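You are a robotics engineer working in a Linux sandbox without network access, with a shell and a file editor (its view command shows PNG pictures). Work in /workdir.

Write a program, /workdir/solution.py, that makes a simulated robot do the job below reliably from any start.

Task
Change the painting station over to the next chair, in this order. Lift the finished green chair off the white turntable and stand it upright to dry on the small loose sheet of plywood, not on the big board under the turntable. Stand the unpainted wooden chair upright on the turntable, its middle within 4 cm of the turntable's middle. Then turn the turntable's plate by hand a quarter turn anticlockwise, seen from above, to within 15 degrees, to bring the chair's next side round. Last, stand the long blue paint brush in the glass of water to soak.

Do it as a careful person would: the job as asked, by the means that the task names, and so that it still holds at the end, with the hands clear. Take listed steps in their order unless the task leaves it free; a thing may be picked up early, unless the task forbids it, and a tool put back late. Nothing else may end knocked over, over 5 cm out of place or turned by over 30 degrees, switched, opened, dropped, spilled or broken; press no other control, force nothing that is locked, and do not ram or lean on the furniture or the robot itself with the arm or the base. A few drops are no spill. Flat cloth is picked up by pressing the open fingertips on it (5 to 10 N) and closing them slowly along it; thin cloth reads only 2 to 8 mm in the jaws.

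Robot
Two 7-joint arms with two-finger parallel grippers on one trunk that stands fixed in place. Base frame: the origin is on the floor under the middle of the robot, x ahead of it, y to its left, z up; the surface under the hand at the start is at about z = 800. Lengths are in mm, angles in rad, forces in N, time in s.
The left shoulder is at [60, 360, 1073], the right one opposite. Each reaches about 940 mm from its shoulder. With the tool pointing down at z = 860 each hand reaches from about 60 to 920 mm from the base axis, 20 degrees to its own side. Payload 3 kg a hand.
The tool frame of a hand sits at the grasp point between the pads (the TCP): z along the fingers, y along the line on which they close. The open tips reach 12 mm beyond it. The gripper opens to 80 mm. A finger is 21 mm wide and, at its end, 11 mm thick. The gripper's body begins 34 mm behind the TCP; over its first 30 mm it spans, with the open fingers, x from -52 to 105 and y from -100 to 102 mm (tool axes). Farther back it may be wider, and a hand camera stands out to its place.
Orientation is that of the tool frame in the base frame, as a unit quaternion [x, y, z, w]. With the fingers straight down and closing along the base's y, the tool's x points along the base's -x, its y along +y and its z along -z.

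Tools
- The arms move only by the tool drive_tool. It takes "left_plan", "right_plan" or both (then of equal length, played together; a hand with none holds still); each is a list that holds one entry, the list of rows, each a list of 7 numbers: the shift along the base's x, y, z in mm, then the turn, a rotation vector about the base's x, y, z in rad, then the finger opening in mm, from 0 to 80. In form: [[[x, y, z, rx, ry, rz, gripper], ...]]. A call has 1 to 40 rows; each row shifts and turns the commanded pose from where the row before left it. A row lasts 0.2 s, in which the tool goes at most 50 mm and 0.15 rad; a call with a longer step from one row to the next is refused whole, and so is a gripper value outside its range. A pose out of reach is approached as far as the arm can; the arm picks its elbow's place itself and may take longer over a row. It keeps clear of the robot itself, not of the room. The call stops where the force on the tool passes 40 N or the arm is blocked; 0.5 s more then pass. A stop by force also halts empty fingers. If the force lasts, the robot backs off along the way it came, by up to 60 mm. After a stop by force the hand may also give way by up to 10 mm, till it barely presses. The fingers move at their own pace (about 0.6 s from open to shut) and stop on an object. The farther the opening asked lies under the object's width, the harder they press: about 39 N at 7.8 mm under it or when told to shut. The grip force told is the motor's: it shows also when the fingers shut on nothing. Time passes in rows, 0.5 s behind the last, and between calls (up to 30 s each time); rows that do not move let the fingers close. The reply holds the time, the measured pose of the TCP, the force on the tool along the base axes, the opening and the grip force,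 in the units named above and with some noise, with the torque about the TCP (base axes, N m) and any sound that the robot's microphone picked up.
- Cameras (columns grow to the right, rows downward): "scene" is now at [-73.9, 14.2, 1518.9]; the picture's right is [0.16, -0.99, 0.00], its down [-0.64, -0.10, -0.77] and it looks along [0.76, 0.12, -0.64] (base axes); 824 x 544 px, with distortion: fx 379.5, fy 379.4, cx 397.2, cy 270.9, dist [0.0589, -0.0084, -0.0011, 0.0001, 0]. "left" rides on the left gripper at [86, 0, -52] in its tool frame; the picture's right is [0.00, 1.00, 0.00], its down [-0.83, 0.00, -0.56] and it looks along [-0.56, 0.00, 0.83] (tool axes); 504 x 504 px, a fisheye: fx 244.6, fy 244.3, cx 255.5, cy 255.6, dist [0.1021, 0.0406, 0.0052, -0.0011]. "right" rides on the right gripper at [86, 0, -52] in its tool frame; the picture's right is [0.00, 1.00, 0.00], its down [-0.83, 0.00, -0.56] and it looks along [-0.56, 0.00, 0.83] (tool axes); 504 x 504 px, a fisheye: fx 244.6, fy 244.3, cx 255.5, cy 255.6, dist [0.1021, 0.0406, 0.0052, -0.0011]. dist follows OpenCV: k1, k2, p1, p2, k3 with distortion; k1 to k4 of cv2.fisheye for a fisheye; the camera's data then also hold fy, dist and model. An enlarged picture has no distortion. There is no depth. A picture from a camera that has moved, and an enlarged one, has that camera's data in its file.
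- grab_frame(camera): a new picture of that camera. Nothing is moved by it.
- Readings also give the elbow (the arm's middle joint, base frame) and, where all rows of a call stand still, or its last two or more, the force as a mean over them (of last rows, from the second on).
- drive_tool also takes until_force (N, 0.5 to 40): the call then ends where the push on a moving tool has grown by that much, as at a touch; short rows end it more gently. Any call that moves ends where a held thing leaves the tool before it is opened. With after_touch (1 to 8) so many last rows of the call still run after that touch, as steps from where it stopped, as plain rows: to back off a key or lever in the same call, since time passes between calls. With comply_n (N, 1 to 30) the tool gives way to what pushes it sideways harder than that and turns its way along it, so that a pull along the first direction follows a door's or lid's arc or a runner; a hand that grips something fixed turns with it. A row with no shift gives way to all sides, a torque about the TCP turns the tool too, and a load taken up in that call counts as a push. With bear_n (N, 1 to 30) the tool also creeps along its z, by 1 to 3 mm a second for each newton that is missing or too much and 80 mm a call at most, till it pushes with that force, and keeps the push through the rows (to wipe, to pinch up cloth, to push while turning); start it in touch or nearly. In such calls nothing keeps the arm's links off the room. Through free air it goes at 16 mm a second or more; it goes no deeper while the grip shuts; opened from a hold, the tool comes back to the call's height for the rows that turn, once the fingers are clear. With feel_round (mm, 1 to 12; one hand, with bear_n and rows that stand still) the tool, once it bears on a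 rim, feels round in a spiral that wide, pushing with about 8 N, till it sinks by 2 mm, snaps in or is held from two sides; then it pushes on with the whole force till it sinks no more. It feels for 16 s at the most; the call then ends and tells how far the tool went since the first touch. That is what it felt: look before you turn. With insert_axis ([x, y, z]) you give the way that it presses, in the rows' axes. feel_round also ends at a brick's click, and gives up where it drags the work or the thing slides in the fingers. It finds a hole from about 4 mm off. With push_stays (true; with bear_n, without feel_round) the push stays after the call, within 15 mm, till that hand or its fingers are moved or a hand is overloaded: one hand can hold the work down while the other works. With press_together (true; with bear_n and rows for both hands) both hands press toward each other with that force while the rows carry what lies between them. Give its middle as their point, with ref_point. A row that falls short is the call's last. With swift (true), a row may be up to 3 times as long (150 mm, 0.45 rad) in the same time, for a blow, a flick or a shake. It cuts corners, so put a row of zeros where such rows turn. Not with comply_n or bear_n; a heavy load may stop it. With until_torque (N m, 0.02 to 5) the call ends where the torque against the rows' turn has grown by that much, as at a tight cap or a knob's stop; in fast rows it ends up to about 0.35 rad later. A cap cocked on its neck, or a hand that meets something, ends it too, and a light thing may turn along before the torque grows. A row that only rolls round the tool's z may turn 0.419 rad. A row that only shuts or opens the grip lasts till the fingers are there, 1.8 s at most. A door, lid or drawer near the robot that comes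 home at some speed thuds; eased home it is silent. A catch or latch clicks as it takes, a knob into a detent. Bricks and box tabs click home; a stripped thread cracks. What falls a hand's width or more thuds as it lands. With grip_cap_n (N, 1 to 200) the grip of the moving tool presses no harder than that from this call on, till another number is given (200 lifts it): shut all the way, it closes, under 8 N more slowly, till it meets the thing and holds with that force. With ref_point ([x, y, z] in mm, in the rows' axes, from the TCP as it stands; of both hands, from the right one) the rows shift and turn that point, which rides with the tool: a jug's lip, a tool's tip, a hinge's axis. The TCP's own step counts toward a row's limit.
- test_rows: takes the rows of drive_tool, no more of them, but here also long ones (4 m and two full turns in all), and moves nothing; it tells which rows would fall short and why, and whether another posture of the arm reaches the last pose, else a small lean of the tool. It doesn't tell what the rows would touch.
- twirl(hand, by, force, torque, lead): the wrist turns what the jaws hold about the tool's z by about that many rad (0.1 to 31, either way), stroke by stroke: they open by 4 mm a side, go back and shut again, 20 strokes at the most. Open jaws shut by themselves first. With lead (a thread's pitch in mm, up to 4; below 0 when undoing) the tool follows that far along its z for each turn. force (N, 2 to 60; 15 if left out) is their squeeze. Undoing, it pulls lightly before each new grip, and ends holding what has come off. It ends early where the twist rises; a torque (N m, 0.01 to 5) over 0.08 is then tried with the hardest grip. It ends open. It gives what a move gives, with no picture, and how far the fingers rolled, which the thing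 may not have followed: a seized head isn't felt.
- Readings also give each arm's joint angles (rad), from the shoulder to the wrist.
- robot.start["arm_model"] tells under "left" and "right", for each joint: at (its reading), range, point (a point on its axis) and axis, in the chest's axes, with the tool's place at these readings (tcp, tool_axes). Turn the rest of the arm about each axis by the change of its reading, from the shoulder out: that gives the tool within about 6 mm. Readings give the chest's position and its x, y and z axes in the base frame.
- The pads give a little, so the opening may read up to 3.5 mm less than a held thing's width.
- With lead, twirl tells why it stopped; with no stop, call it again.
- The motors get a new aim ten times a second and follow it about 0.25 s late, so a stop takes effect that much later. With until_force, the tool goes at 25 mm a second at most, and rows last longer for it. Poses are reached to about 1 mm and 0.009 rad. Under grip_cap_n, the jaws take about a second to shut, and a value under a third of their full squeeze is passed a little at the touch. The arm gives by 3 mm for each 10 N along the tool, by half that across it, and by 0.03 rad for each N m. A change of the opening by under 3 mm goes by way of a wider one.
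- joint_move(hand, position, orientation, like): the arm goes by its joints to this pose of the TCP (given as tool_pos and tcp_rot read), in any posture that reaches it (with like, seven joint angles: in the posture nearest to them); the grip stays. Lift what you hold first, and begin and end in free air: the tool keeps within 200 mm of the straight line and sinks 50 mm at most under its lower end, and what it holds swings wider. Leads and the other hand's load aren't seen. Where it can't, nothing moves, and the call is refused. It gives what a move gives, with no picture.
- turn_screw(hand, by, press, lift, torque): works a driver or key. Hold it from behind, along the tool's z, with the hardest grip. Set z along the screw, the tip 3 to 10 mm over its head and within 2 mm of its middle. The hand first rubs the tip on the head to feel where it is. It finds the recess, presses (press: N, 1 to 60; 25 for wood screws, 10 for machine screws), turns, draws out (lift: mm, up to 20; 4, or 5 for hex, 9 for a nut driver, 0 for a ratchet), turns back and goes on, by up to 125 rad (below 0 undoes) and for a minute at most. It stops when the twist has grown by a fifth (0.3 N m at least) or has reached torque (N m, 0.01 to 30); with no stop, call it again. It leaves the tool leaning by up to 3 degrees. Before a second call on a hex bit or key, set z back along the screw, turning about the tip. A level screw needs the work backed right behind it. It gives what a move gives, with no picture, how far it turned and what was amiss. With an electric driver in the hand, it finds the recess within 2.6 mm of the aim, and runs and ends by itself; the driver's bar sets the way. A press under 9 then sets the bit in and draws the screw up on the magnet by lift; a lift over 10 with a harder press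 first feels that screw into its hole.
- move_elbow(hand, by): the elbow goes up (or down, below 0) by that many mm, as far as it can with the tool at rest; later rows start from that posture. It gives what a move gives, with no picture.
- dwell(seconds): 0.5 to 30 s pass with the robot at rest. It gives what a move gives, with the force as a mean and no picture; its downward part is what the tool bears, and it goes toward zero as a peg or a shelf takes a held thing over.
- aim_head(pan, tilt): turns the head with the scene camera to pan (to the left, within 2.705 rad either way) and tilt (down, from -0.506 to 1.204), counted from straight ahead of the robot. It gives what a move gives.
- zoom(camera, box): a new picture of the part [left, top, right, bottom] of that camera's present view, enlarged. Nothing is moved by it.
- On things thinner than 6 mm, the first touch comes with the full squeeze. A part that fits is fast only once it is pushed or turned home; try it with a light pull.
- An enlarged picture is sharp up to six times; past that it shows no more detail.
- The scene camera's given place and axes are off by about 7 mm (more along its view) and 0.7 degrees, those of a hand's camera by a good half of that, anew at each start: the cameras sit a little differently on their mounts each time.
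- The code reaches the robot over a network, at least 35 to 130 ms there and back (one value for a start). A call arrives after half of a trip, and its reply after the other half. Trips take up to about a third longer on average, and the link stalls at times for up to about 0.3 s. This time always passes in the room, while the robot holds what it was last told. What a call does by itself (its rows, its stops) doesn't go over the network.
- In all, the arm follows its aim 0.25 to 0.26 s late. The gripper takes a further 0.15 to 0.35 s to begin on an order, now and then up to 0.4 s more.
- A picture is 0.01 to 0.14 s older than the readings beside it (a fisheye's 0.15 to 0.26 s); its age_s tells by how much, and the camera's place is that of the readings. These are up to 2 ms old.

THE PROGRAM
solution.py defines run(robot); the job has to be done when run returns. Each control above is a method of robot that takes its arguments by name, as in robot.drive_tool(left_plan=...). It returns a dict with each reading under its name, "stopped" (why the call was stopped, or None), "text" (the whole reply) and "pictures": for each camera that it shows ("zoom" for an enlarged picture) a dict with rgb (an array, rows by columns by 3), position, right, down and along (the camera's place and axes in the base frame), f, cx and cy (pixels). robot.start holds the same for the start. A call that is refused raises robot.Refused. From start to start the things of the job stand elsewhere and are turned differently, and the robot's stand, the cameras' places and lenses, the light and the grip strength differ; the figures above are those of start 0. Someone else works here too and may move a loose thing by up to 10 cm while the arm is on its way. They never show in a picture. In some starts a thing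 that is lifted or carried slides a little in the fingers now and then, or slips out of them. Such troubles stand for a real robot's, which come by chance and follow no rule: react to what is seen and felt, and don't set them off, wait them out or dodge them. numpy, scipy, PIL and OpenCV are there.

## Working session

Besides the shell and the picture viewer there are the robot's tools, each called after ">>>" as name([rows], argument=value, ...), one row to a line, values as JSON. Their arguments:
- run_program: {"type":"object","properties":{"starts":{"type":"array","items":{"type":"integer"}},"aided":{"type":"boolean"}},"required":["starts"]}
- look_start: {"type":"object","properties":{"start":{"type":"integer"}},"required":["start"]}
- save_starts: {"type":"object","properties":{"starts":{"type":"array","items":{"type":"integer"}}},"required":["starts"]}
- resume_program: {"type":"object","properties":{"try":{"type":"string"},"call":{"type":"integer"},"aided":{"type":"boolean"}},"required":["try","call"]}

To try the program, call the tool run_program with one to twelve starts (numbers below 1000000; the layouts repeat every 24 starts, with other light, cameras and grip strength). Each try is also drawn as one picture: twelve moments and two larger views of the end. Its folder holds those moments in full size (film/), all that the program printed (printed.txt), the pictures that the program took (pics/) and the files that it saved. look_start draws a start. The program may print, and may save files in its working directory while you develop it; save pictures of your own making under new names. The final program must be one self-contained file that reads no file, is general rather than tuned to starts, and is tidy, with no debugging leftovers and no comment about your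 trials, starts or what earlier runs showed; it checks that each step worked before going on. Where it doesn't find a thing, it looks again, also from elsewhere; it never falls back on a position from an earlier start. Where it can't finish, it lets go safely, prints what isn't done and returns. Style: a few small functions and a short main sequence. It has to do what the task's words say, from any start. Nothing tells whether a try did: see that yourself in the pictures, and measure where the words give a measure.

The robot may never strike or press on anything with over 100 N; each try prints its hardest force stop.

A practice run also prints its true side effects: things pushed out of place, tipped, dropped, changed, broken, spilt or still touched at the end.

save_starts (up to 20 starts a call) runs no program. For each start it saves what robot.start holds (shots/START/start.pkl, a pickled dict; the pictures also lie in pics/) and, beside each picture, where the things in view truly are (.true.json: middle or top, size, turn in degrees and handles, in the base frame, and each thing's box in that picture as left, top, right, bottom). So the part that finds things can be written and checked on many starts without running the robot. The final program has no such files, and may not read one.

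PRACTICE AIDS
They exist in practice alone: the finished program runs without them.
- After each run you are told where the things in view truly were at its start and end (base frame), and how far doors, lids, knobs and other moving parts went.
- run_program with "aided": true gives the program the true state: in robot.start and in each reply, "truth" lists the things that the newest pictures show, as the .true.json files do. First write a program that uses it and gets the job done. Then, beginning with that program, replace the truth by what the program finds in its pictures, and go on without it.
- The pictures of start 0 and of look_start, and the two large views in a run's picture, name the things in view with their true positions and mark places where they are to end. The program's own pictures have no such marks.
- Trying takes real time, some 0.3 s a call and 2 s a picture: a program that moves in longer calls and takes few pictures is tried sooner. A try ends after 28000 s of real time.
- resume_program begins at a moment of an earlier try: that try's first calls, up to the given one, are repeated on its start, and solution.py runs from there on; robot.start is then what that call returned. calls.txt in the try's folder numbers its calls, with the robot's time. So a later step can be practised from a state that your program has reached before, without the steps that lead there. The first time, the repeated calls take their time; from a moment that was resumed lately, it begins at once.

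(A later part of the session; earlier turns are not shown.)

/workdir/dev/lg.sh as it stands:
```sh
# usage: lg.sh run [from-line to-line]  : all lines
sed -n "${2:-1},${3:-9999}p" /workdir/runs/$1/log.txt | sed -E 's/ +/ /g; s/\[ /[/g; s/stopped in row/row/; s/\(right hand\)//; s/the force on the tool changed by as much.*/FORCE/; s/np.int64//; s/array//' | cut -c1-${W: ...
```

```bash
cd /workdir; f() { sed -E 's/ +/ /g; s/\[ /[/g; s/stopped in row ([0-9]+) \(right hand\): the force on the tool changed.*/STOP\1/; s/np.int64//; s/array//' | cut -c1-170; }; awk '/PLAN/{f=1} /Done: stand the green/{f=0;exit} f' runs/015_start130/log.txt | grep -v "track [bw]\|track glass" | f
```

```text
[174] PLAN green chair to plywood sheet ((169), 8, ([-28. , -34.7, 127. ]), 'z', [-0.17, -0.99, 0.0])
[198] #27 joint r t 104.6 [568.5 -759.4 1139. ] F [0.5 -0.7 -0.6] w 80.1 
[202] #28 joint r t 106.6 [578.9 -911.9 1255.6] F [-0.5 -0.4 0.2] w 80.1 
[205] #29 joint r t 108.7 [565.5 -1023.9 1124.9] F [0.3 0.1 -0.4] w 80.1 
[209] #31 VIEW 7 q [-0.5, 0.72, -0.4, 1.33, -1.66, 0.9, -0.85]
[209] track green chair True 0.97 [578. -1121.6 965. ] yaw -100.9 tilt 0.0
[213] #32 drive r t 112.8 [562.8 -1019.3 1007.4] F [-0.3 0.5 -0.3] w 44.0 
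[219] #34 VIEW 8 q [-0.5, 0.88, -0.38, 1.34, -1.69, 0.96, -0.68]
[219] track green chair True 0.90 [577.8 -1121.4 965. ] yaw -100.8 tilt 0.0
[226] #35 drive r t 118.5 [547.4 -1087.8 1007.3] F [0.2 -0.9 0.3] w 44.0 {'until_force': 3} 
[231] #36 drive r t 120.9 [547.5 -1087.7 1007.7] F [0.2 -0.6 3.7] w 9.9 
[231] pick ok
[237] #37 drive r t 123.3 [547.4 -1087.7 1061.6] F [0.1 -0.2 -0.4] w 9.9 
[248] #38 drive r t 128.7 [525.6 -537.8 1009.2] F [0. 0.5 0.7] w 0.0 stopped in row 25 (right hand): the held thing left the tool; the commanded pose is now the measured 
[248] put RAISED Failed('the hand was stopped: stopped in row 25 (right hand): the held thing left the tool; the commanded pose is now the measured one')
[248] SAY Trying again: the hand was stopped: stopped in row 25 (right hand): the held thing left the tool; the commanded pose is now the measured one
[251] #39 drive r t 130.1 [524.6 -540.1 1125.5] F [0.2 -0.1 -0.9] w 0.0 
[254] #40 drive r t 132.4 [525. -540.2 1125.6] F [1.1 0.4 -0.4] w 79.9 
[258] #41 joint r t 134.2 [617.5 -418.2 1122.1] F [-0.1 -0.5 0.5] w 79.9 
[262] #43 VIEW 9 q [0.06, 0.3, 0.08, 1.6, -0.66, 1.79, -0.86]
[268] search green chair 150 0.78 [510.2 -474.1 851.8] yaw -147.4 tilt 89.9
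[278] #44 joint r t 143.3 [537.5 -281.3 1135.5] F [0.5 -0.1 0.2] w 79.9 
[281] #45 joint r t 144.9 [425.5 -197. 1130.7] F [-0.6 0.1 -0.3] w 79.9 
[285] #47 VIEW 10 q [0.36, -0.21, 0.35, 2.2, -0.56, 1.69, 0.39]
[288] search green chair 150 0.84 [513.1 -481.7 841.2] yaw -149.0 tilt 87.5
[288] track plywood sheet True 0.90 [541.5 -463.3 800. ] yaw 39.2 tilt 0.0
[301] PLAN green chair to plywood sheet ((155), 67, ([0., 31., 63.]), 'z', [0.09, -0.2, -0.98])
[315] #48 joint r t 159.9 [519.2 -488. 1085.6] F [-0.2 -0.5 -0.8] w 79.9 
[321] #50 VIEW 11 q [-0.37, -0.3, 0.15, 2.39, -0.17, 0.92, 0.89]
[321] track plywood sheet True 0.94 [539.8 -463.4 800. ] yaw 39.1 tilt 0.0
[323] track green chair True 0.94 [511.7 -479.4 844.3] yaw -148.7 tilt 84.8
[327] #51 drive r t 164.7 [518.9 -489.7 940. ] F [-0.8 -0.8 0.7] w 79.9 
[331] #53 VIEW 12 q [-0.39, -0.04, 0.13, 2.53, -0.22, 0.55, 0.95]
[332] track plywood sheet True 0.93 [540.3 -462.6 800. ] yaw 39.1 tilt 0.0
[332] track green chair True 0.91 [512.3 -478.5 845.8] yaw -148.9 tilt 84.3
[339] #54 drive r t 170.8 [526.5 -499. 875.1] F [0.4 0.1 -0.1] w 79.9 {'until_force': 3} 
[344] #55 drive r t 173.0 [526.6 -499.1 875.2] F [-0.2 -0.8 0.3] w 69.0 
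[344] pick ok
[354] #56 drive r t 177.7 [526.3 -499.9 1006.2] F [0.3 -0.1 -1. ] w 69.1 
[363] #57 drive r t 182.1 [545.4 -488.8 1002.1] F [-0.3 0.9 0.3] w 68.9 
[369] #59 VIEW 13 q [-0.59, 0.48, -0.01, 1.81, 0.83, 1.91, 0.61]
[375] hold green chair shift 0.0 [538.3 -458.1 1023.7] yaw -170.4 tilt 0.5 assumed [538.3 -458.1 1023.7] yaw -170.4 tilt 0.5
[377] track plywood sheet True 0.00 [540.3 -462.6 800. ] yaw 39.1 tilt 0.0
[388] #60 drive r t 189.2 [545.6 -487.3 1001.8] F [0. 0.4 -0.9] w 68.9 
[398] #61 drive r t 194.8 [546.4 -487.8 901.3] F [-0.8 0.2 -0.4] w 68.9 {'until_force': 3} 
[404] #62 drive r t 197.1 [546. -487.7 893.7] F [-1.4 0.9 -0.6] w 68.9 {'until_force': 2.2} STOP9
[409] #64 VIEW 14 q [-0.61, 0.68, 0.02, 1.79, 0.81, 1.78, 0.5]
[413] hold green chair shift 59.0 [539.6 -438.6 903.8] yaw -171.7 tilt 22.1 assumed [539.7 -456.9 916.1] yaw -170.9 tilt 0.6
[413] put RAISED Failed('there is no way to set the green chair down')
[413] SAY Trying again: there is no way to set the green chair down
[414] put RAISED Failed('there is no way to set the green chair down')
[414] put RAISED Failed('there is no way to set the green chair down')
[414] put RAISED Failed('there is no way to set the green chair down')
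[426] #65 drive r t 205.6 [545.6 -487.4 951.7] F [-0.4 -0.2 -2. ] w 68.9 
[431] #66 drive r t 208.1 [540.7 -598.4 958.3] F [0.2 -0.1 1.1] w 0.1 stopped in row 10 (right hand): the held thing left the tool; the commanded pose is now the measured
[431] put RAISED Failed('the hand was stopped: stopped in row 10 (right hand): the held thing left the tool; the commanded pose is now the measured one')
[434] #67 drive r t 209.8 [541.7 -596.6 1095.8] F [-0.6 0.7 -0.1] w 0.1 
[437] #68 drive r t 212.2 [541.7 -596.4 1095.9] F [0.1 0.7 0.1] w 79.6 
[440] #69 joint r t 214.0 [510.9 -683.3 1153.5] F [-0.1 0.7 1.1] w 79.6 
[444] #71 VIEW 15 q [-0.8, 0.28, 0.04, 1.47, 0.36, 1.85, -0.31]
[474] search green chair 150 0.57 [557.9 -423.9 844.4] yaw 170.2 tilt 113.6
[495] #72 joint r t 233.9 [539.9 -669.9 1154.8] F [-0.2 0. 0. ] w 79.6 
[498] #73 joint r t 235.6 [567.7 -654.3 1155.1] F [-0.2 0.6 -0.9] w 79.6 
[500] #74 joint r t 237.3 [595.7 -636.3 1156.2] F [0.2 0.5 -0.6] w 79.6 
[502] #75 joint r t 239.0 [622.4 -613.8 1156.5] F [-0.2 -0.4 -0.3] w 79.6 
[507] #77 VIEW 16 q [-0.49, 0.55, 0.08, 1.02, 0.0, 1.99, -3.03]
[545] search green chair 280 0.84 [549.2 -392.8 839.9] yaw -176.6 tilt 84.6
[546] track plywood sheet True 0.96 [534.7 -459.2 800. ] yaw 39.2 tilt 0.0
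[571] PLAN green chair to plywood sheet ((187), 67, ([0. , -36.7, 126.7]), 'z', [-0.0, -0.06, -1.0])
[600] #78 joint r t 272.0 [633.1 -564.1 1152.9] F [0.3 -0.3 0.6] w 79.6 
[604] #79 joint r t 273.8 [633.3 -515.8 1145.6] F [-0.3 0.2 -0.4] w 79.6 
[605] #80 joint r t 275.6 [623.3 -467.4 1134.7] F [0. 0. 0.1] w 79.6 
[607] #81 joint r t 277.4 [605.3 -423.5 1121.2] F [0.2 -0.7 0.2] w 79.6 
[609] #82 joint r t 279.3 [578.9 -382. 1104.1] F [-0.2 -1. -0.3] w 79.6 
[611] #83 joint r t 281.1 [546.3 -343.9 1083.6] F [-0.4 0. -0.2] w 79.6 
[617] #85 VIEW 17 q [0.08, -0.18, -0.02, 2.24, -0.08, 1.09, 1.6]
[617] track plywood sheet True 0.94 [538.8 -463.5 800. ] yaw 39.4 tilt 0.0
[618] track green chair True 0.95 [553.5 -401.1 841.8] yaw -176.4 tilt 83.3
[624] #86 drive r t 286.3 [551.8 -351.9 880.3] F [-0.5 0. 0.8] w 79.6 
[632] #88 VIEW 18 q [0.06, 0.16, -0.04, 2.43, -0.06, 0.55, 1.59]
[632] track green chair True 0.91 [554.7 -399.2 845.4] yaw -176.8 tilt 84.5
[636] #89 drive r t 291.8 [550.3 -354.6 821.5] F [0.5 0.2 0.3] w 79.6 {'until_force': 3} STOP16
[639] #90 drive r t 293.6 [550.4 -354.5 821.6] F [0.4 -0.8 -0.7] w 79.6 
[642] #91 drive r t 295.6 [550.8 -349.9 891.4] F [0.7 0.2 0.3] w 79.6 
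[644] #92 drive r t 297.6 [551.6 -350.2 1083.4] F [-0.1 0. -0.4] w 79.6 
[644] pick RAISED Failed("the hand was stopped: STOP16
[644] SAY Trying again: the hand was stopped: STOP16
[647] #93 joint r t 299.2 [525. -345.7 1089.1] F [-0.4 0.7 0.9] w 79.6 
[653] #95 VIEW 19 q [-0.13, -0.3, 0.18, 2.36, -0.08, 1.02, 1.14]
[655] search green chair 150 0.89 [555.2 -401.3 842.3] yaw -175.7 tilt 84.3
[656] track plywood sheet True 0.98 [539.6 -463.6 800. ] yaw 39.4 tilt 0.0
[670] PLAN green chair to plywood sheet ((80), 67, ([0., 31., 63.]), 'z', [0.05, -0.63, -0.77])
[685] #96 joint r t 315.3 [530.7 -342.2 1101. ] F [-0.3 -1. 0.2] w 79.6 
[689] #97 joint r t 317.1 [540. -341. 1120.] F [-0.2 0.2 -0.1] w 79.6 
[691] #98 joint r t 319.0 [553.2 -339.6 1147. ] F [0.7 -0.3 -0.1] w 79.6 
[692] #99 joint r t 320.0 [552.4 -382.1 1086.8] F [0.2 0. -0.3] w 79.6 
[696] #101 VIEW 20 q [-0.09, -0.14, 0.26, 2.25, -0.7, 1.2, -1.15]
[696] track plywood sheet True 0.86 [538.5 -461.3 800. ] yaw 39.5 tilt 0.0
[698] track green chair True 0.93 [552.9 -398.3 840.9] yaw -176.0 tilt 83.6
[702] #102 drive r t 325.3 [551. -380.7 923.8] F [0.4 0.7 -0.3] w 79.6 
[707] #104 VIEW 21 q [-0.09, 0.13, 0.24, 2.36, -0.92, 0.95, -0.83]
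[707] track plywood sheet True 0.95 [537.6 -461.4 800. ] yaw 39.4 tilt 0.0
[708] track green chair True 0.91 [551.9 -398.5 844.7] yaw -175.8 tilt 84.2
[713] #105 drive r t 331.4 [551.9 -422.8 872.6] F [-0.2 0.4 -0.5] w 79.6 {'until_force': 3} 
[718] #106 drive r t 333.6 [552.5 -422.6 873.4] F [0.7 0.2 -0.2] w 69.3 
[718] pick ok
[728] #107 drive r t 338.1 [552.5 -423.5 1004.4] F [-0.3 -0.9 0.6] w 69.3 
[738] #108 drive r t 342.5 [541.3 -485.9 1002.7] F [-0.6 -0.1 0.6] w 69.3 
[742] #110 VIEW 22 q [-0.42, 0.2, -0.06, 2.02, 0.61, 1.48, -2.46]
[747] hold green chair shift 6.0 [535.9 -457. 1024.6] yaw -172.6 tilt 1.9 assumed [537.8 -455.3 1022.8] yaw -171.0 tilt 0.4
[748] track plywood sheet True 0.95 [536.7 -460.6 800. ] yaw 39.3 tilt 0.0
[756] #111 drive r t 349.1 [541.9 -482.8 1002.3] F [-0.2 0.1 -0.3] w 69.3 
[767] #112 drive r t 354.9 [541.8 -481.9 901.2] F [-0.3 0.4 0.1] w 69.3 {'until_force': 3} 
[778] #113 drive r t 360.8 [541.9 -482.5 871.4] F [0.1 0. 0.2] w 69.3 {'until_force': 2.2} STOP26
[783] #115 VIEW 23 q [-0.42, 0.45, -0.04, 2.03, 0.65, 1.31, -2.61]
[787] hold green chair shift 0.5 [535.4 -454. 895. ] yaw -170.6 tilt 0.1 assumed [535.4 -454.3 895.1] yaw -170.5 tilt 0.3
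[798] #116 drive r t 368.2 [541.9 -482.5 871.4] F [0.1 -0.1 0.1] w 80.1 
[800] #117 drive r t 370.2 [552.2 -531.4 919.4] F [-0.3 0.4 0.8] w 80.1 
[803] #118 drive r t 372.3 [552.2 -531.7 1109. ] F [-0.2 0.5 -0.6] w 80.1 
[803] put ok
[805] #119 joint r t 374.1 [562.4 -494.5 1144.5] F [0. 0.4 -0.3] w 80.1 
[809] #121 VIEW 24 q [-0.33, -0.06, 0.04, 1.94, 0.1, 1.37, -2.41]
[812] search green chair 150 0.74 [535.2 -452.7 894. ] yaw -171.9 tilt 0.0
[813] track plywood sheet True 0.87 [536.4 -461. 800. ] yaw 39.3 tilt 0.0
```

```bash
cd /workdir; wc -l src/*.py; ls runs | tail -8; grep -n "stopped\|STOP" runs/015_start122/log.txt | head -20
```

```text
  111 src/a_geom.py
  142 src/b_arm.py
  207 src/c_things.py
  204 src/d_vision.py
   55 src/e_find.py
  105 src/f_station.py
  169 src/g_eyes.py
  326 src/h_hand.py
   78 src/m_main.py
 1397 total
013_start133
013_start134
013_start135
013_start143
014_start2
015_start122
015_start130
015_start135
40:[ 124]   #31 drive r t 87.9 [332.3 108.  953.3] F [ 0.2 -0.4  0. ] w 9.2 {'until_force': 2.2} stopped in row 28 (right hand): the force on the tool changed by as much as was asked; the commanded pose now  
72:[ 268]   #56 drive r t 147.0 [ 884.6 -361.  1023.6] F [ 1.1 -0.3  0.3] w 9.4 {'until_force': 2.2} stopped in row 29 (right hand): the force on the tool changed by as much as was asked; the commanded pose now  
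87:[ 334]   #69 drive r t 177.8 [ 877.3 -273.1  895.7] F [-0.8 -0.1  0.3] w 0.0 {'until_force': 2.2} stopped in row 17 (right hand): the force on the tool changed by as much as was asked; the commanded pose now  
88:[ 347]   #70 drive r t 183.4 [ 801.9 -370.2  895.7] F [ 0.4 -0.1 -0.3] w 1.4 {'bear_n': 4} stopped in row 26 (right hand): the force on the tool passed its limit at 40 N (the readings are from after th 
104:[ 409]   #85 drive r t 216.8 [ 830.8 -307.8  895.7] F [ 0.4 -0.2  0.1] w 0.0 {'until_force': 2.2} stopped in row 19 (right hand): the force on the tool changed by as much as was asked; the commanded pose now  
125:[ 544]   #102 drive r t 273.8 [ 390.5 -450.7  812.1] F [ 0.1  1.3 -0.3] w 34.0 {'until_force': 2.2} stopped in row 14 (right hand): the force on the tool changed by as much as was asked; the commanded pose now  
130:[ 571]   #106 drive r t 287.4 [ 473.8 -394.9  943.4] F [-0.4  0.4  0.2] w 0.2  stopped in row 33 (right hand): the held thing left the tool; the commanded pose is now the measured one 
131:[ 571] put RAISED Failed('the hand was stopped: stopped in row 33 (right hand): the held thing left the tool; the commanded pose is now the measured one')
132:[ 571] SAY Trying again: the hand was stopped: stopped in row 33 (right hand): the held thing left the tool; the commanded pose is now the measured one
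153:[ 653]   #124 drive r t 324.1 [ 527.  -323.5  814.3] F [1.2 0.3 0.4] w 33.4 {'until_force': 2.2} stopped in row 15 (right hand): the force on the tool changed by as much as was asked; the commanded pose now  
158:[ 672]   #128 drive r t 334.8 [ 443.3 -278.3 1014.2] F [-0.4 -0.2  0.6] w 0.0  stopped in row 15 (right hand): the held thing left the tool; the commanded pose is now the measured one 
159:[ 672] put RAISED Failed('the hand was stopped: stopped in row 15 (right hand): the held thing left the tool; the commanded pose is now the measured one')
160:[ 672] SAY Trying again: the hand was stopped: stopped in row 15 (right hand): the held thing left the tool; the commanded pose is now the measured one
181:[ 740]   #146 drive r t 369.2 [ 449.5 -286.7  814.2] F [ 0.6 -0.4  0.3] w 33.6 {'until_force': 2.2} stopped in row 17 (right hand): the force on the tool changed by as much as was asked; the commanded pose now  
185:[ 751]   #149 drive r t 375.0 [ 450.3 -288.3  890.4] F [-0.1  0.5  0.6] w 0.0  stopped in row 10 (right hand): the held thing left the tool; the commanded pose is now the measured one 
186:[ 751] put RAISED Failed('the hand was stopped: stopped in row 10 (right hand): the held thing left the tool; the commanded pose is now the measured one')
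187:[ 751] SAY Trying again: the hand was stopped: stopped in row 10 (right hand): the held thing left the tool; the commanded pose is now the measured one
206:[ 810]   #165 drive r t 407.2 [ 447.5 -285.4  815.6] F [-0.1  0.9 -0.6] w 34.6 {'until_force': 2.2} stopped in row 15 (right hand): the force on the tool changed by as much as was asked; the commanded pose now  
216:[ 878]   #174 drive r t 435.9 [ 270.2 -326.2  954.3] F [ 0.3 -0.2  0.3] w 5.3 {'until_force': 2.2} stopped in row 26 (right hand): the force on the tool changed by as much as was asked; the commanded pose now  
```

```bash
cd /workdir; cat src/a_*.py src/b_*.py src/c_*.py
```

```text
"""Changes the painting station over to the next chair. Lengths in mm, poses as 4x4 matrices."""
import copy
import itertools
from collections import namedtuple
from contextlib import suppress

import cv2
import numpy as np
from scipy.spatial import ConvexHull
from scipy.spatial.distance import cdist
from scipy.spatial.transform import Rotation

X, Y, Z = np.eye(3)
CROSS = np.cross(np.eye(3), np.eye(3)[:, None]).reshape(3, 9)
TABLE_Z, SHEET_Z, BOARD_Z, PLATE_Z = 800.0, 809.0, 812.0, 880.0
PLATE_RADIUS, GLASS_RADIUS, GLASS_HEIGHT = 140.0, 39.0, 92.0
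HIGH = PLATE_Z + 185  # above everything on the table


class Failed(Exception):
    """A step could not be done."""


# ---------------------------------------------------------------- geometry

def unit(v):
    return v / (np.linalg.norm(v, axis=-1, keepdims=True) + 1e-12)


def pose(position=(0, 0, 0), turn=(0, 0, 0)):
    """Pose (or poses) from a position and a rotation vector."""
    position, turn = np.broadcast_arrays(np.array(position, float), np.array(turn, float))
    angle = np.linalg.norm(turn, axis=-1)[..., None, None] + 1e-12
    K = (turn @ CROSS).reshape(turn.shape + (3,)) / angle
    T = np.zeros(position.shape[:-1] + (4, 4))
    T[..., :3, :3], T[..., :3, 3], T[..., 3, 3] = np.eye(3) + np.sin(angle) * K + (1 - np.cos(angle)) * K @ K, position, 1
    return T


def spin(axis, degrees):
    return pose(turn=np.multiply.outer(np.radians(degrees), axis))


def frame(position, y, z):
    """Pose with the given z axis and, as nearly as may be, the given y axis."""
    x = unit(np.cross(y, z))
    return np.vstack([np.column_stack([x, np.cross(unit(z), x), unit(z), position]), [0, 0, 0, 1]])


def moved(T, points):
    return points @ np.swapaxes(T[..., :3, :3], -1, -2) + T[..., None, :3, 3]


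def apart(A, B, points):
    """How far the points lie apart, at most, between two poses."""
    return np.linalg.norm(moved(A, points) - moved(B, points), axis=-1).max(-1)


def rotation_vector(R):
    sines = R.reshape(R.shape[:-2] + (9,)) @ CROSS.T / 2
    cosine = (np.trace(R, axis1=-2, axis2=-1) - 1) / 2
    if cosine.min() < -0.9999:
        return Rotation.from_matrix(R).as_rotvec()
    return unit(sines) * np.arctan2(np.linalg.norm(sines, axis=-1), cosine)[..., None]


def turn_between(A, B):
    """Rotation vector, in base axes, that takes A's orientation to B's."""
    return rotation_vector(B[..., :3, :3] @ np.swapaxes(A[..., :3, :3], -1, -2))


def heading(T):
    """Degrees by which a pose is turned about the vertical."""
    return np.degrees(np.arctan2(T[1, 0], T[0, 0]))


def line(A, B, step=20.0, step_turn=0.08):
    """Evenly spaced poses from A (left out) to B; for rows of poses, equally many in each row."""
    A, B = np.broadcast_arrays(A, B)
    shift, turn = (B - A)[..., None, :3, 3], turn_between(A, B)[..., None, :]
    count = int(max(np.linalg.norm(shift, axis=-1).max() / step, np.linalg.norm(turn, axis=-1).max() / step_turn)) + 1
    share = np.arange(1, count + 1)[:, None] / count
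    return pose(A[..., None, :3, 3] + share * shift, share * turn) @ pose(turn=turn_between(np.eye(4), A)[..., None, :])


def hoisted(T, points, level):
    """The poses raised, where need be, till none of their points is under the level."""
    return pose(np.maximum(0, level - moved(T, points)[..., 2].min(-1))[..., None] * Z) @ T


def cheapest(costs, surcharge, rivals=5):
    """Index and sum of the least cost plus surcharge(index), among the first few that have a finite one."""
    totals = {}
    for i in np.argsort(costs):
        if len(totals) >= rivals or costs[i] >= min(totals.values(), default=np.inf):
            break
        total = costs[i] + surcharge(i)
        if np.isfinite(total):
            totals[i] = total
    return min(totals.items(), key=lambda item: item[1], default=(None, np.inf))


def grid(*axes):
    return np.stack(np.meshgrid(*axes, indexing='ij'), -1).reshape(-1, len(axes))


def box_skin(low, high, step):
    """Points on the surface of a box."""
    points = grid(*[np.linspace(a, b, int(abs(b - a) / step) + 2) for a, b in zip(low, high)])
    return points[(np.isclose(points, low) | np.isclose(points, high)).any(1)]


# ---------------------------------------------------------------- the arm

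PALM = np.vstack([box_skin((-33, -101, -100), (33, 101, -34), 17), box_skin((-52, -25, -100), (-34, 25, -44), 25),
                  box_skin((50, -22, -85), (97, 22, -48), 20), box_skin((105, -20, -95), (114, 20, -72), 25)])


def fingers(opening):
    """Points on both fingers, in the tool frame."""
    one = np.vstack([box_skin((-10.5, 0, -8), (10.5, 11, 12), 11), box_skin((-10.5, 4, -34), (10.5, 24, -20), 14)])
    one = one + Y * opening / 2
    return np.vstack([one, one * (1, -1, 1)])


HAND = np.vstack([PALM, fingers(80)])


class Arm:
    """Kinematics of one arm and its moves; the robot's last reply is kept in `state`."""

    def __init__(self, robot, side):
        model = robot.start['arm_model'][side]
        chest = np.array(robot.start['chest position'])
        self.robot, self.side, self.state, self.opening = robot, side, robot.start, 80.0
        self.home, self.axes = np.array(model['at']), unit(np.array(model['axis']))
        self.points = model['point'] + chest
        self.low, self.high = np.array(model['range']).T + [[0.06], [-0.06]]
        self.low[3] = 0.52
        self.tool_home = frame(model['tcp'] + chest, *np.array(model['tool_axes'])[1:])
        self.shoulder, self.wall = self.points[0], None

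    def read(self, name):
        return np.array(self.state[f'{self.side}_{name}'])

    @property
    def tool(self):
        return pose(self.read('tool_pos'), Rotation.from_quat(self.read('tcp_rot')).as_rotvec())

    @property
    def joints(self):
        return self.read('joint angles')

    def forward(self, q):
        """Tool poses, joint places and joint axes for rows of joint angles."""
        links = pose(self.points, (q - self.home)[..., None] * self.axes) @ pose(-self.points)
        for j in range(1, 7):
            links[:, j] = links[:, j - 1] @ links[:, j]
        return links[:, 6] @ self.tool_home, moved(links, self.points[:, None])[:, :, 0], (links[..., :3, :3] @ self.axes[..., None])[..., 0]

    def solve(self, targets, q, rounds=6, relax=0.0):
        """Joint angles near q that reach the targets, and which do; relax draws them off the limits and the wall."""
        for _ in range(rounds):
            tool, places, axes = self.forward(q)
            error = np.hstack([(targets[:, :3, 3] - tool[:, :3, 3]) / 300, turn_between(tool, targets)])
            J = np.concatenate([np.cross(axes, tool[:, None, :3, 3] - places) / 300, axes], 2).transpose(0, 2, 1)
            wish = relax * (np.clip(q, self.low + 0.5, self.high - 0.5) - q - q * (0, 0, 0.4, 0, 0.1, 0, 0))
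            for j, room, pull in ((3, 180, 0.005), (5, 160, 0.02)) if relax and self.wall is not None else ():
                crowded = np.clip((room - (places[:, j:j + 1] - self.wall[:3, 3]) @ self.wall[:3, 1]) / 100, 0, 1)
                wish[:, :j] += relax * pull * crowded * (np.cross(axes[:, :j], places[:, j:j + 1] - places[:, :j]) @ self.wall[:3, 1])
            damping = (1e-4 + 0.05 * (error ** 2).sum(1))[:, None, None] * np.eye(6)
            step = wish + (J.mT @ np.linalg.solve(J @ J.mT + damping, error[..., None] - J @ wish[..., None]))[..., 0]
            q = np.clip(q + step / np.maximum(1, np.abs(step).max(1, keepdims=True) / 0.5), self.low, self.high)
        return q, np.linalg.norm(error, axis=1) < 0.006

    def strain(self, q):
        """How awkward the postures are."""
        tight = np.maximum(0, 1 - np.minimum(q - self.low, self.high - q) / 0.4)
        return (tight ** 2).sum(-1) + 0.15 * q[..., 2] ** 2 + 0.08 * q[..., 4] ** 2

    def postures(self, targets):
        """For each target the easiest posture, and its strain (inf where out of reach)."""
        seeds = np.tile(self.home, (3 * len(targets), 1))
        seeds[:, 6] = np.tile(self.low[6] + np.array([0.15, 0.5, 0.85]) * (self.high[6] - self.low[6]), len(targets))
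        goals = np.repeat(targets, 3, 0)
        q, reached = self.solve(goals, self.solve(goals, seeds, 24, 0.4)[0])
        strain = np.where(reached, self.strain(q), np.inf).reshape(-1, 3)
        return q.reshape(-1, 3, 7)[np.arange(len(targets)), strain.argmin(1)], strain.min(1)

    def follow(self, q, stops):
        """Joint angles along straight moves from postures q through rows of stops, and each way's effort (or inf)."""
        paths = np.concatenate([line(a, b, 35, 0.14) for a, b in zip(stops, stops[1:])], 1)
        tracks = np.tile(np.broadcast_to(q, (len(paths), 7))[:, None], (1, paths.shape[1] + 1, 1))
        able = np.ones(len(paths), bool)
        for k in range(paths.shape[1]):
            if able.any():
                tracks[able, k + 1], reached = self.solve(paths[able, k], tracks[able, k], 4)
                able[able] = reached
        steps = np.linalg.norm(np.diff(tracks, axis=1), axis=2)
        return tracks, np.where(able & (steps.max(1) < 0.7), self.strain(tracks).max(1) + 0.15 * steps.sum(1), np.inf)

    def balls(self, q):
        """Centres and radii of balls that cover the arm from the upper arm to the flange."""
        tool, places, axes = self.forward(q)
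        elbow, wrist, last, along = places[:, 3], places[:, 5], places[:, 6], tool[:, :3, 2]
        centres = [places[:, 2], elbow + 30 * axes[:, 3], elbow - 30 * axes[:, 3], wrist + 35 * axes[:, 5],
                   wrist - 35 * axes[:, 5]] + [elbow + s * (wrist - elbow) for s in (0.25, 0.5, 0.75)]
        centres += [tool[:, :3, 3] - back * along for back in (130, 170, 210, 240)]
        return np.stack(centres, 1), np.array([65, 65, 65, 58, 58, 78, 78, 78, 52, 52, 52, 50])

    def call(self, name, **arguments):
        try:
            self.state = getattr(self.robot, name)(**arguments)
        except self.robot.Refused as refusal:
            raise Failed(f'a move was refused: {refusal}') from None
        return self.state['stopped']

    def drive(self, path, **options):
        """Leads the tool through the poses; returns why it was stopped, or None."""
        for first in range(0, len(path), 40):
            poses = np.concatenate([[self.tool], path[first:first + 40]])
            rows = np.c_[np.diff(poses[:, :3, 3], axis=0), turn_between(poses[:-1], poses[1:]),
                         np.full(len(poses) - 1, self.opening)]
            if self.call('drive_tool', **{f'{self.side}_plan': [rows.tolist()]}, **options):
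                return self.state['stopped']
        return None

    def go(self, target, step=20.0, **options):
        return self.drive(line(self.tool, target, step), **options)

    def reach(self, target, step=20.0, **options):
        """Like go, but the tool has to get there."""
        if self.go(target, step, **options):
            raise Failed(f"the hand was stopped: {self.state['stopped']}")
        if apart(self.tool, target, HAND) > 8:
            raise Failed('the arm fell short of a pose')

    def grip(self, opening, **options):
        """Moves the fingers and returns the opening that they reach."""
        self.opening = float(opening)
        self.call('drive_tool', **{f'{self.side}_plan': [[[0.0] * 6 + [self.opening]] * 6]}, **options)
        return float(self.read('width'))

    def swing(self, goal):
        """Goes to a posture along the straight way of the joints."""
        start = self.joints
        hops = int(np.abs(goal - start).max() / 0.9) + 1
        for q in np.linspace(start, goal, hops + 1)[1:]:
            tool = self.forward(q[None])[0][0]
            if self.call('joint_move', hand=self.side, position=tool[:3, 3].tolist(), like=q.tolist(),
                         orientation=Rotation.from_matrix(tool[:3, :3]).as_quat().tolist()):
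                raise Failed(f"the arm was stopped on its way: {self.state['stopped']}")


# ---------------------------------------------------------------- shapes of the things

# The tool's pose on a thing, the opening to come with, the width that the jaws should read, and a cost.
Grasp = namedtuple('Grasp', 'tool opening width cost')


def box(low, high):
    return grid(*zip(low, high))


def ring(radius, z, count=36):
    angles = np.arange(count) * 2 * np.pi / count
    return np.c_[radius * np.cos(angles), radius * np.sin(angles), np.full(count, z)]


def slab(x0, x1, *levels):
    """Corners of a part from x0 to x1 wide, given by levels (z, least y, greatest y)."""
    return np.array([(x, y, z) for x in (x0, x1) for z, *ys in levels for y in ys], float)


def creases(corners, step):
    """Points along the sharp edges of a convex part, each with the edge's direction."""
    hull, points = ConvexHull(corners), []
    for i, j in zip(np.repeat(range(len(hull.simplices)), 3), hull.neighbors.ravel()):
        if i < j and hull.equations[i, :3] @ hull.equations[j, :3] < 0.8:
            a, b = corners[np.intersect1d(hull.simplices[i], hull.simplices[j])]
            count = int(np.linalg.norm(b - a) / step) + 1
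            points += [(a + (b - a) * (k + 0.5) / count, unit(b - a)) for k in range(count)]
    return np.array(points)


class Thing:
    """A shape of convex parts, with its pose once it has been seen.

    probes: (points, the cue that they should show, weight); heart: (point, cue) that is sure to show;
    steps: mm and degrees between the poses that a search tries; rests: the ways in which it may lie;
    sure: the score from which a sighting is believed; outlined: whether its outline is fitted too.
    """

    def __init__(self, name, parts, probes=(), heart=(np.zeros(3), None), steps=(4, 360), sure=0.5, outlined=True,
                 grasps=(), rests=(), bars=()):
        self.name, self.probes, self.heart, self.steps, self.sure = name, probes, heart, steps, sure
        self.outlined, self.grasps, self.rests, self.bars, self.pose = outlined, list(grasps), rests, np.array(bars), None
        self.missed_at = self.hold = None
        self.corners = np.vstack(parts)
        self.edges = np.vstack([creases(part, np.ptp(self.corners, axis=0).sum() / 70) for part in parts])
        self.faces = [np.unique(ConvexHull(part).equations.round(4), axis=0) for part in parts]

    def shift(self, A, B):
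        """How far the thing's corners lie apart between two poses; a round thing's turn doesn't count."""
        return apart(A, B, self.corners if self.steps[1] < 360 else np.zeros((1, 3)))

    def distance(self, points):
        """How far the points lie outside the thing."""
        local = self.pose[:3, :3].T @ (points.reshape(-1, 3) - self.pose[:3, 3]).T
        gaps = np.maximum(self.corners.min(0)[:, None] - local, local - self.corners.max(0)[:, None]).max(0)
        near = gaps < 110
        gaps[near] = np.min([(faces[:, :3] @ local[:, near] + faces[:, 3:]).max(0) for faces in self.faces], axis=0)
        return gaps.reshape(points.shape[:-1])

    def covers(self, eye, points):
        """Which rays from the eye through the points meet the thing; all in its own frame."""
        met = np.zeros(len(points), bool)
        for faces in self.faces:
            slope = (points - eye) @ faces[:, :3].T
            reach = -(faces[:, :3] @ eye + faces[:, 3]) / np.where(slope == 0, 1e-9, slope)
            met |= np.where(slope < 0, reach, 0).max(1) < np.where(slope >= 0, reach, np.inf).min(1)
        return met


def mirrored(parts, axis=X):
    return parts + [part * (1 - 2 * axis) for part in parts]


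def back_y(z):
    """Middle of a chair's leaning back at a height."""
    return -25.7 - 0.158 * (z - 70)


def make_chair(name, cue):
    """A chair that faces along its y, with its origin on the floor."""
    parts = [box((-34, -28, 60.5), (34, 43, 69.5))]
    parts += mirrored([box((24, 31.5, 0), (33.5, 41.5, 60.5)), slab(24, 33.3, (0, -29, -20), (69.5, -31.2, -20.2)),
                       slab(24, 33, (69.5, -31.2, -20.2), (167, -45.2, -37))])
    rails = (105.5, 130.5, 153)
    parts += [slab(-24, 24, *[(h, back_y(h) - 2, back_y(h) + 2) for h in (z - 7, z + 7)]) for z in rails]
    legs = grid((-28.5, 28.5), (-25, 36.5), (12, 30, 48))
    back = np.vstack([grid((-28.5, 28.5), [0], (85, 105, 125, 145, 162)), grid((-12, 12), [0], rails)])
    back += np.outer(back_y(back[:, 2]), Y)
    air = np.array([(x, back_y(z), z) for x, z in [(0, 85), (-10, 85), (10, 85), (0, 180), (-20, 184), (20, 184)]])
    air = np.vstack([air, grid((-54, 54), [-34], (110, 150)), grid((-20, 20), (-8, -62), (135, 160))])
    probes = [(legs, cue, 0.3), (back, cue, 0.5), (grid((-22, 0, 22), (-10, 30), [68]), cue, 0.2), (air, cue, -0.15)]
    rests = [spin(Y, 90), spin(Y, -90), spin(X, 96), spin(X, -129), spin(X, -90)]
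    bars = [[(28.5, back_y(z), z) for z in zs] for zs in ((72, 120), (120, 167))] + [[(34, -28, 65), (34, 43, 65)]]
    bars = mirrored([np.array(bar) for bar in bars + [[(28.5, y, 0), (28.5, y, 58)] for y in (-25, 36.5)]])
    bars += [[(-24, y, z), (24, y, z)] for y, z in [(43, 65), (-28, 65)] + [(back_y(z), z) for z in rails]]
    return Thing(name, parts, probes, (np.array([0, 8, 67]), cue.replace('wood', 'warm')), (6, 10), 0.66,
                 grasps=chair_grasps(), rests=rests, bars=bars)


def chair_grasps():
    """Grasps on one post, across both posts, across the seat, on its edge and on a leg; most suit only a fallen chair."""
    up, front, grasps = unit(Z - 0.158 * Y), unit(Y + 0.158 * Z), []
    for lean, side in itertools.product(range(0, 136, 15), (-1, 1)):
        c, s = np.cos(np.radians(lean)), side * np.sin(np.radians(lean))
        for z, cost in [(145 - 18 * s * s, 0.0), (153, 0.9) if lean < 70 else (100, 0.3)]:
            grasps.append((frame((side * 28, back_y(z), z), front, -c * up - s * X), 44, 8, cost))
            grasps.append((frame((0, back_y(z), z) - 2 * s * front, X, -c * up - s * front), 80, 67, cost + 0.5))
        if 75 <= lean <= 90:
            grasps.append((frame((0, back_y(141), 141) + 3 * s * front, X, -c * up - s * front), 80, 67, 1.6))
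        if lean >= 30:
            grasps.append((frame((0, 31 if side > 0 else -20, 63), X, -c * Z - s * Y), 80, 67, 1.0))
        if lean >= 45:
            grasps.append((frame((side * 27, 5, 65), Z, -c * Y - s * X), 36, 9, 1.0))
        if 60 <= lean <= 120:
            grasps.append((frame((0, 36 if side > 0 else -21, 65), Z, -c * X - s * Y), 30, 9, 1.2))
        if lean >= 45 and lean % 30:
            for one, y in ((-1, -25), (1, 36.5)):
                grasps.append((frame((side * 28.5, y, 28), Y, c * Z - s * X), 36, 10, 1.6))
                grasps.append((frame((one * 28.5, 36.5 if side > 0 else -25, 28), X, c * Z - s * Y), 36, 10, 1.6))
    return [Grasp(tool @ spin(Z, roll), *rest) for tool, *rest in grasps for roll in (0, 180)]


def make_brush():
    """A brush along its x, bristles at the positive end."""
    def rod(*stations):
        return np.vstack([ring(radius, x, 6)[:, [2, 0, 1]] for x, radius in stations])

    def on_axis(*xs):
        return grid(xs, [0], [0])

    handle = np.linspace(-106, 51, 14)
    probes = [(on_axis(*handle), 'blue', 0.6), (grid(handle[::2], (-13, 13), [0]), 'blue', -0.5),
              (on_axis(-114, -120, -132, 59, 65, 75), 'blue', -0.3), (on_axis(92, 98, 104), 'warm', 0.4),
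              (grid((90, 102), (-13, 13), [0]), 'warm', -0.12), (on_axis(62, 72, 82), 'warm', -0.12)]
    grasps = [Grasp(pose((x, 0, -3)) @ spin(Y, pitch) @ frame((-10.5 * np.sign(pitch), 0, 12), Y * flip, -Z), 34, 6, cost + abs(pitch) / 30)
              for x, cost in ((-37, 0.0), (-52, 0.9), (-76, 1.8), (-20, 0.2), (5, 0.4), (35, 0.6), (60, 0.9), (80, 1.3))
              for pitch in (0, -15, 15, -30, 30) for flip in (1, -1)]
    return Thing('brush', [rod((-111, 1.3), (-66, 2.4), (28, 4.1), (94, 2.8), (112.5, 0.8))], probes,
                 (np.zeros(3), 'blue'), (3, 3), 0.7, False, grasps)


def make_sheet():
    def border(margin):
        a, b = 112.5 + margin, 82 + margin
        return np.vstack([grid(np.linspace(-100, 100, 6), (-b, b), [9]), grid((-a, a), np.linspace(-70, 70, 5), [9])])

    probes = [(border(-9), 'warm', 0.7), (grid((-60, 0, 60), (-35, 35), [9]), 'warm', 0.3), (border(14), 'warm', -1.3)]
    return Thing('plywood sheet', [box((-112.5, -82, 0), (112.5, 82, 9))], probes, (9 * Z, 'warm'), (10, 6), 0.62)


def make_glass():
    probes = [(ring(GLASS_RADIUS - 0.7, GLASS_HEIGHT - 1), 'thin line', 0.9), (ring(48, GLASS_HEIGHT, 18), 'thin line', -0.4),
              (ring(29, GLASS_HEIGHT, 12), 'thin line', -0.2), (ring(24, 66, 10), 'water', 0.5), (ring(62, 66, 14), 'water', -0.5)]
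    return Thing('glass', [np.vstack([ring(36, 0, 12), ring(GLASS_RADIUS + 2, GLASS_HEIGHT, 12)])], probes,
                 steps=(3, 360), sure=0.63, outlined=False)


def make_turntable():
    probes = [(ring(120, 16), 'blue', 0.8), (ring(70, 80, 12), 'blue', -1.5), (ring(PLATE_RADIUS - 12, 80, 24), 'pale', 0.4),
              (ring(PLATE_RADIUS + 12, 80, 24), 'warm', 0.4), (ring(PLATE_RADIUS, 74), 'edge', 0.6),
              (ring(PLATE_RADIUS - 25, 80, 24), 'edge', -0.4)]
    return Thing('turntable', [np.vstack([ring(PLATE_RADIUS, 78), ring(PLATE_RADIUS, 64)])], probes, steps=(5, 360), sure=0.68)


def make_wall():
    """The wall on the right, which runs along its x; its y points into the room."""
    along = np.linspace(150, 800, 40)
    return Thing('wall', [box((-2000, -500, -900), (3000, 0, 2000))],
                 [(grid(along, [0], [0]), 'crease', 1.0), (grid(along, [45], [0]), 'crease', -0.3)])


def make_fittings():
    """The big board; the control box, teach arm, pots and model table; the space beyond the table's near edge.

    All are placed from the turntable, in the wall's axes.
    """
    def block(x, y, turn, length, width, height):
        return moved(pose((x, y, 0)) @ spin(Z, turn), box((-length / 2, -width / 2, -50), (length / 2, width / 2, height)))

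    others = [block(62, 298, -46, 150, 140, 78), block(-42, 457, 0, 110, 110, 150), block(-274, 636, 0, 215, 55, 52),
              block(-313, 866, 0, 135, 135, 101), block(-150, 900, 0, 500, 400, 45)]
    return (Thing('board', [block(-11, 181, -46, 540, 482, BOARD_Z - TABLE_Z)]), Thing('other things', others),
            Thing('brink', [block(-880, 400, 0, 400, 2000, 200)]))


def make_pads():
    """The black pads of the open fingers, in the tool frame."""
    inside = grid((-5, 5), (-45, 45), (0, 6))
    outside = np.vstack([grid([0], (-34, 34, -56, 56), [4]), grid([12], (-46, 46), [14]), grid([-12], (-44, 44), [-6])])
    return Thing('finger pads', mirrored([box((-9, 40.3, -4.1), (9, 49, 10))], Y),
                 [(inside, 'black', 1), (outside, 'black', -0.7)])


def make_hand(opening):
    """What the hand hides from its own camera."""
    finger = [box((-12, -2, -10), (12, 14, 14)), slab(-13, 13, (-36, 0, 34), (-8, -2, 17))]
    return Thing('hand', mirrored([part + Y * opening / 2 for part in finger], Y) + [box((-60, -140, -110), (36, 140, -35))])


# Every way in which a fallen chair might lean on something, in steps of 24 degrees.
LEANINGS = [spin(X, tilt) @ spin(Z, tilt + turn) for tilt in range(24, 180, 24)
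            for turn in np.linspace(0, 360, int(15 * np.sin(np.radians(tilt))), endpoint=False)]
# The brush's poses when it leans on the rim of the glass, in the glass's frame.
SOAKING = np.concatenate([spin(Z, np.arange(0, 360, 4)) @ pose((foot, 0, 9)) @ spin(Y, slope) @ pose(-112.5 * X)
                          for foot, slope in ((33, 50), (31, 53), (26, 56), (18, 60), (8, 65))])
```

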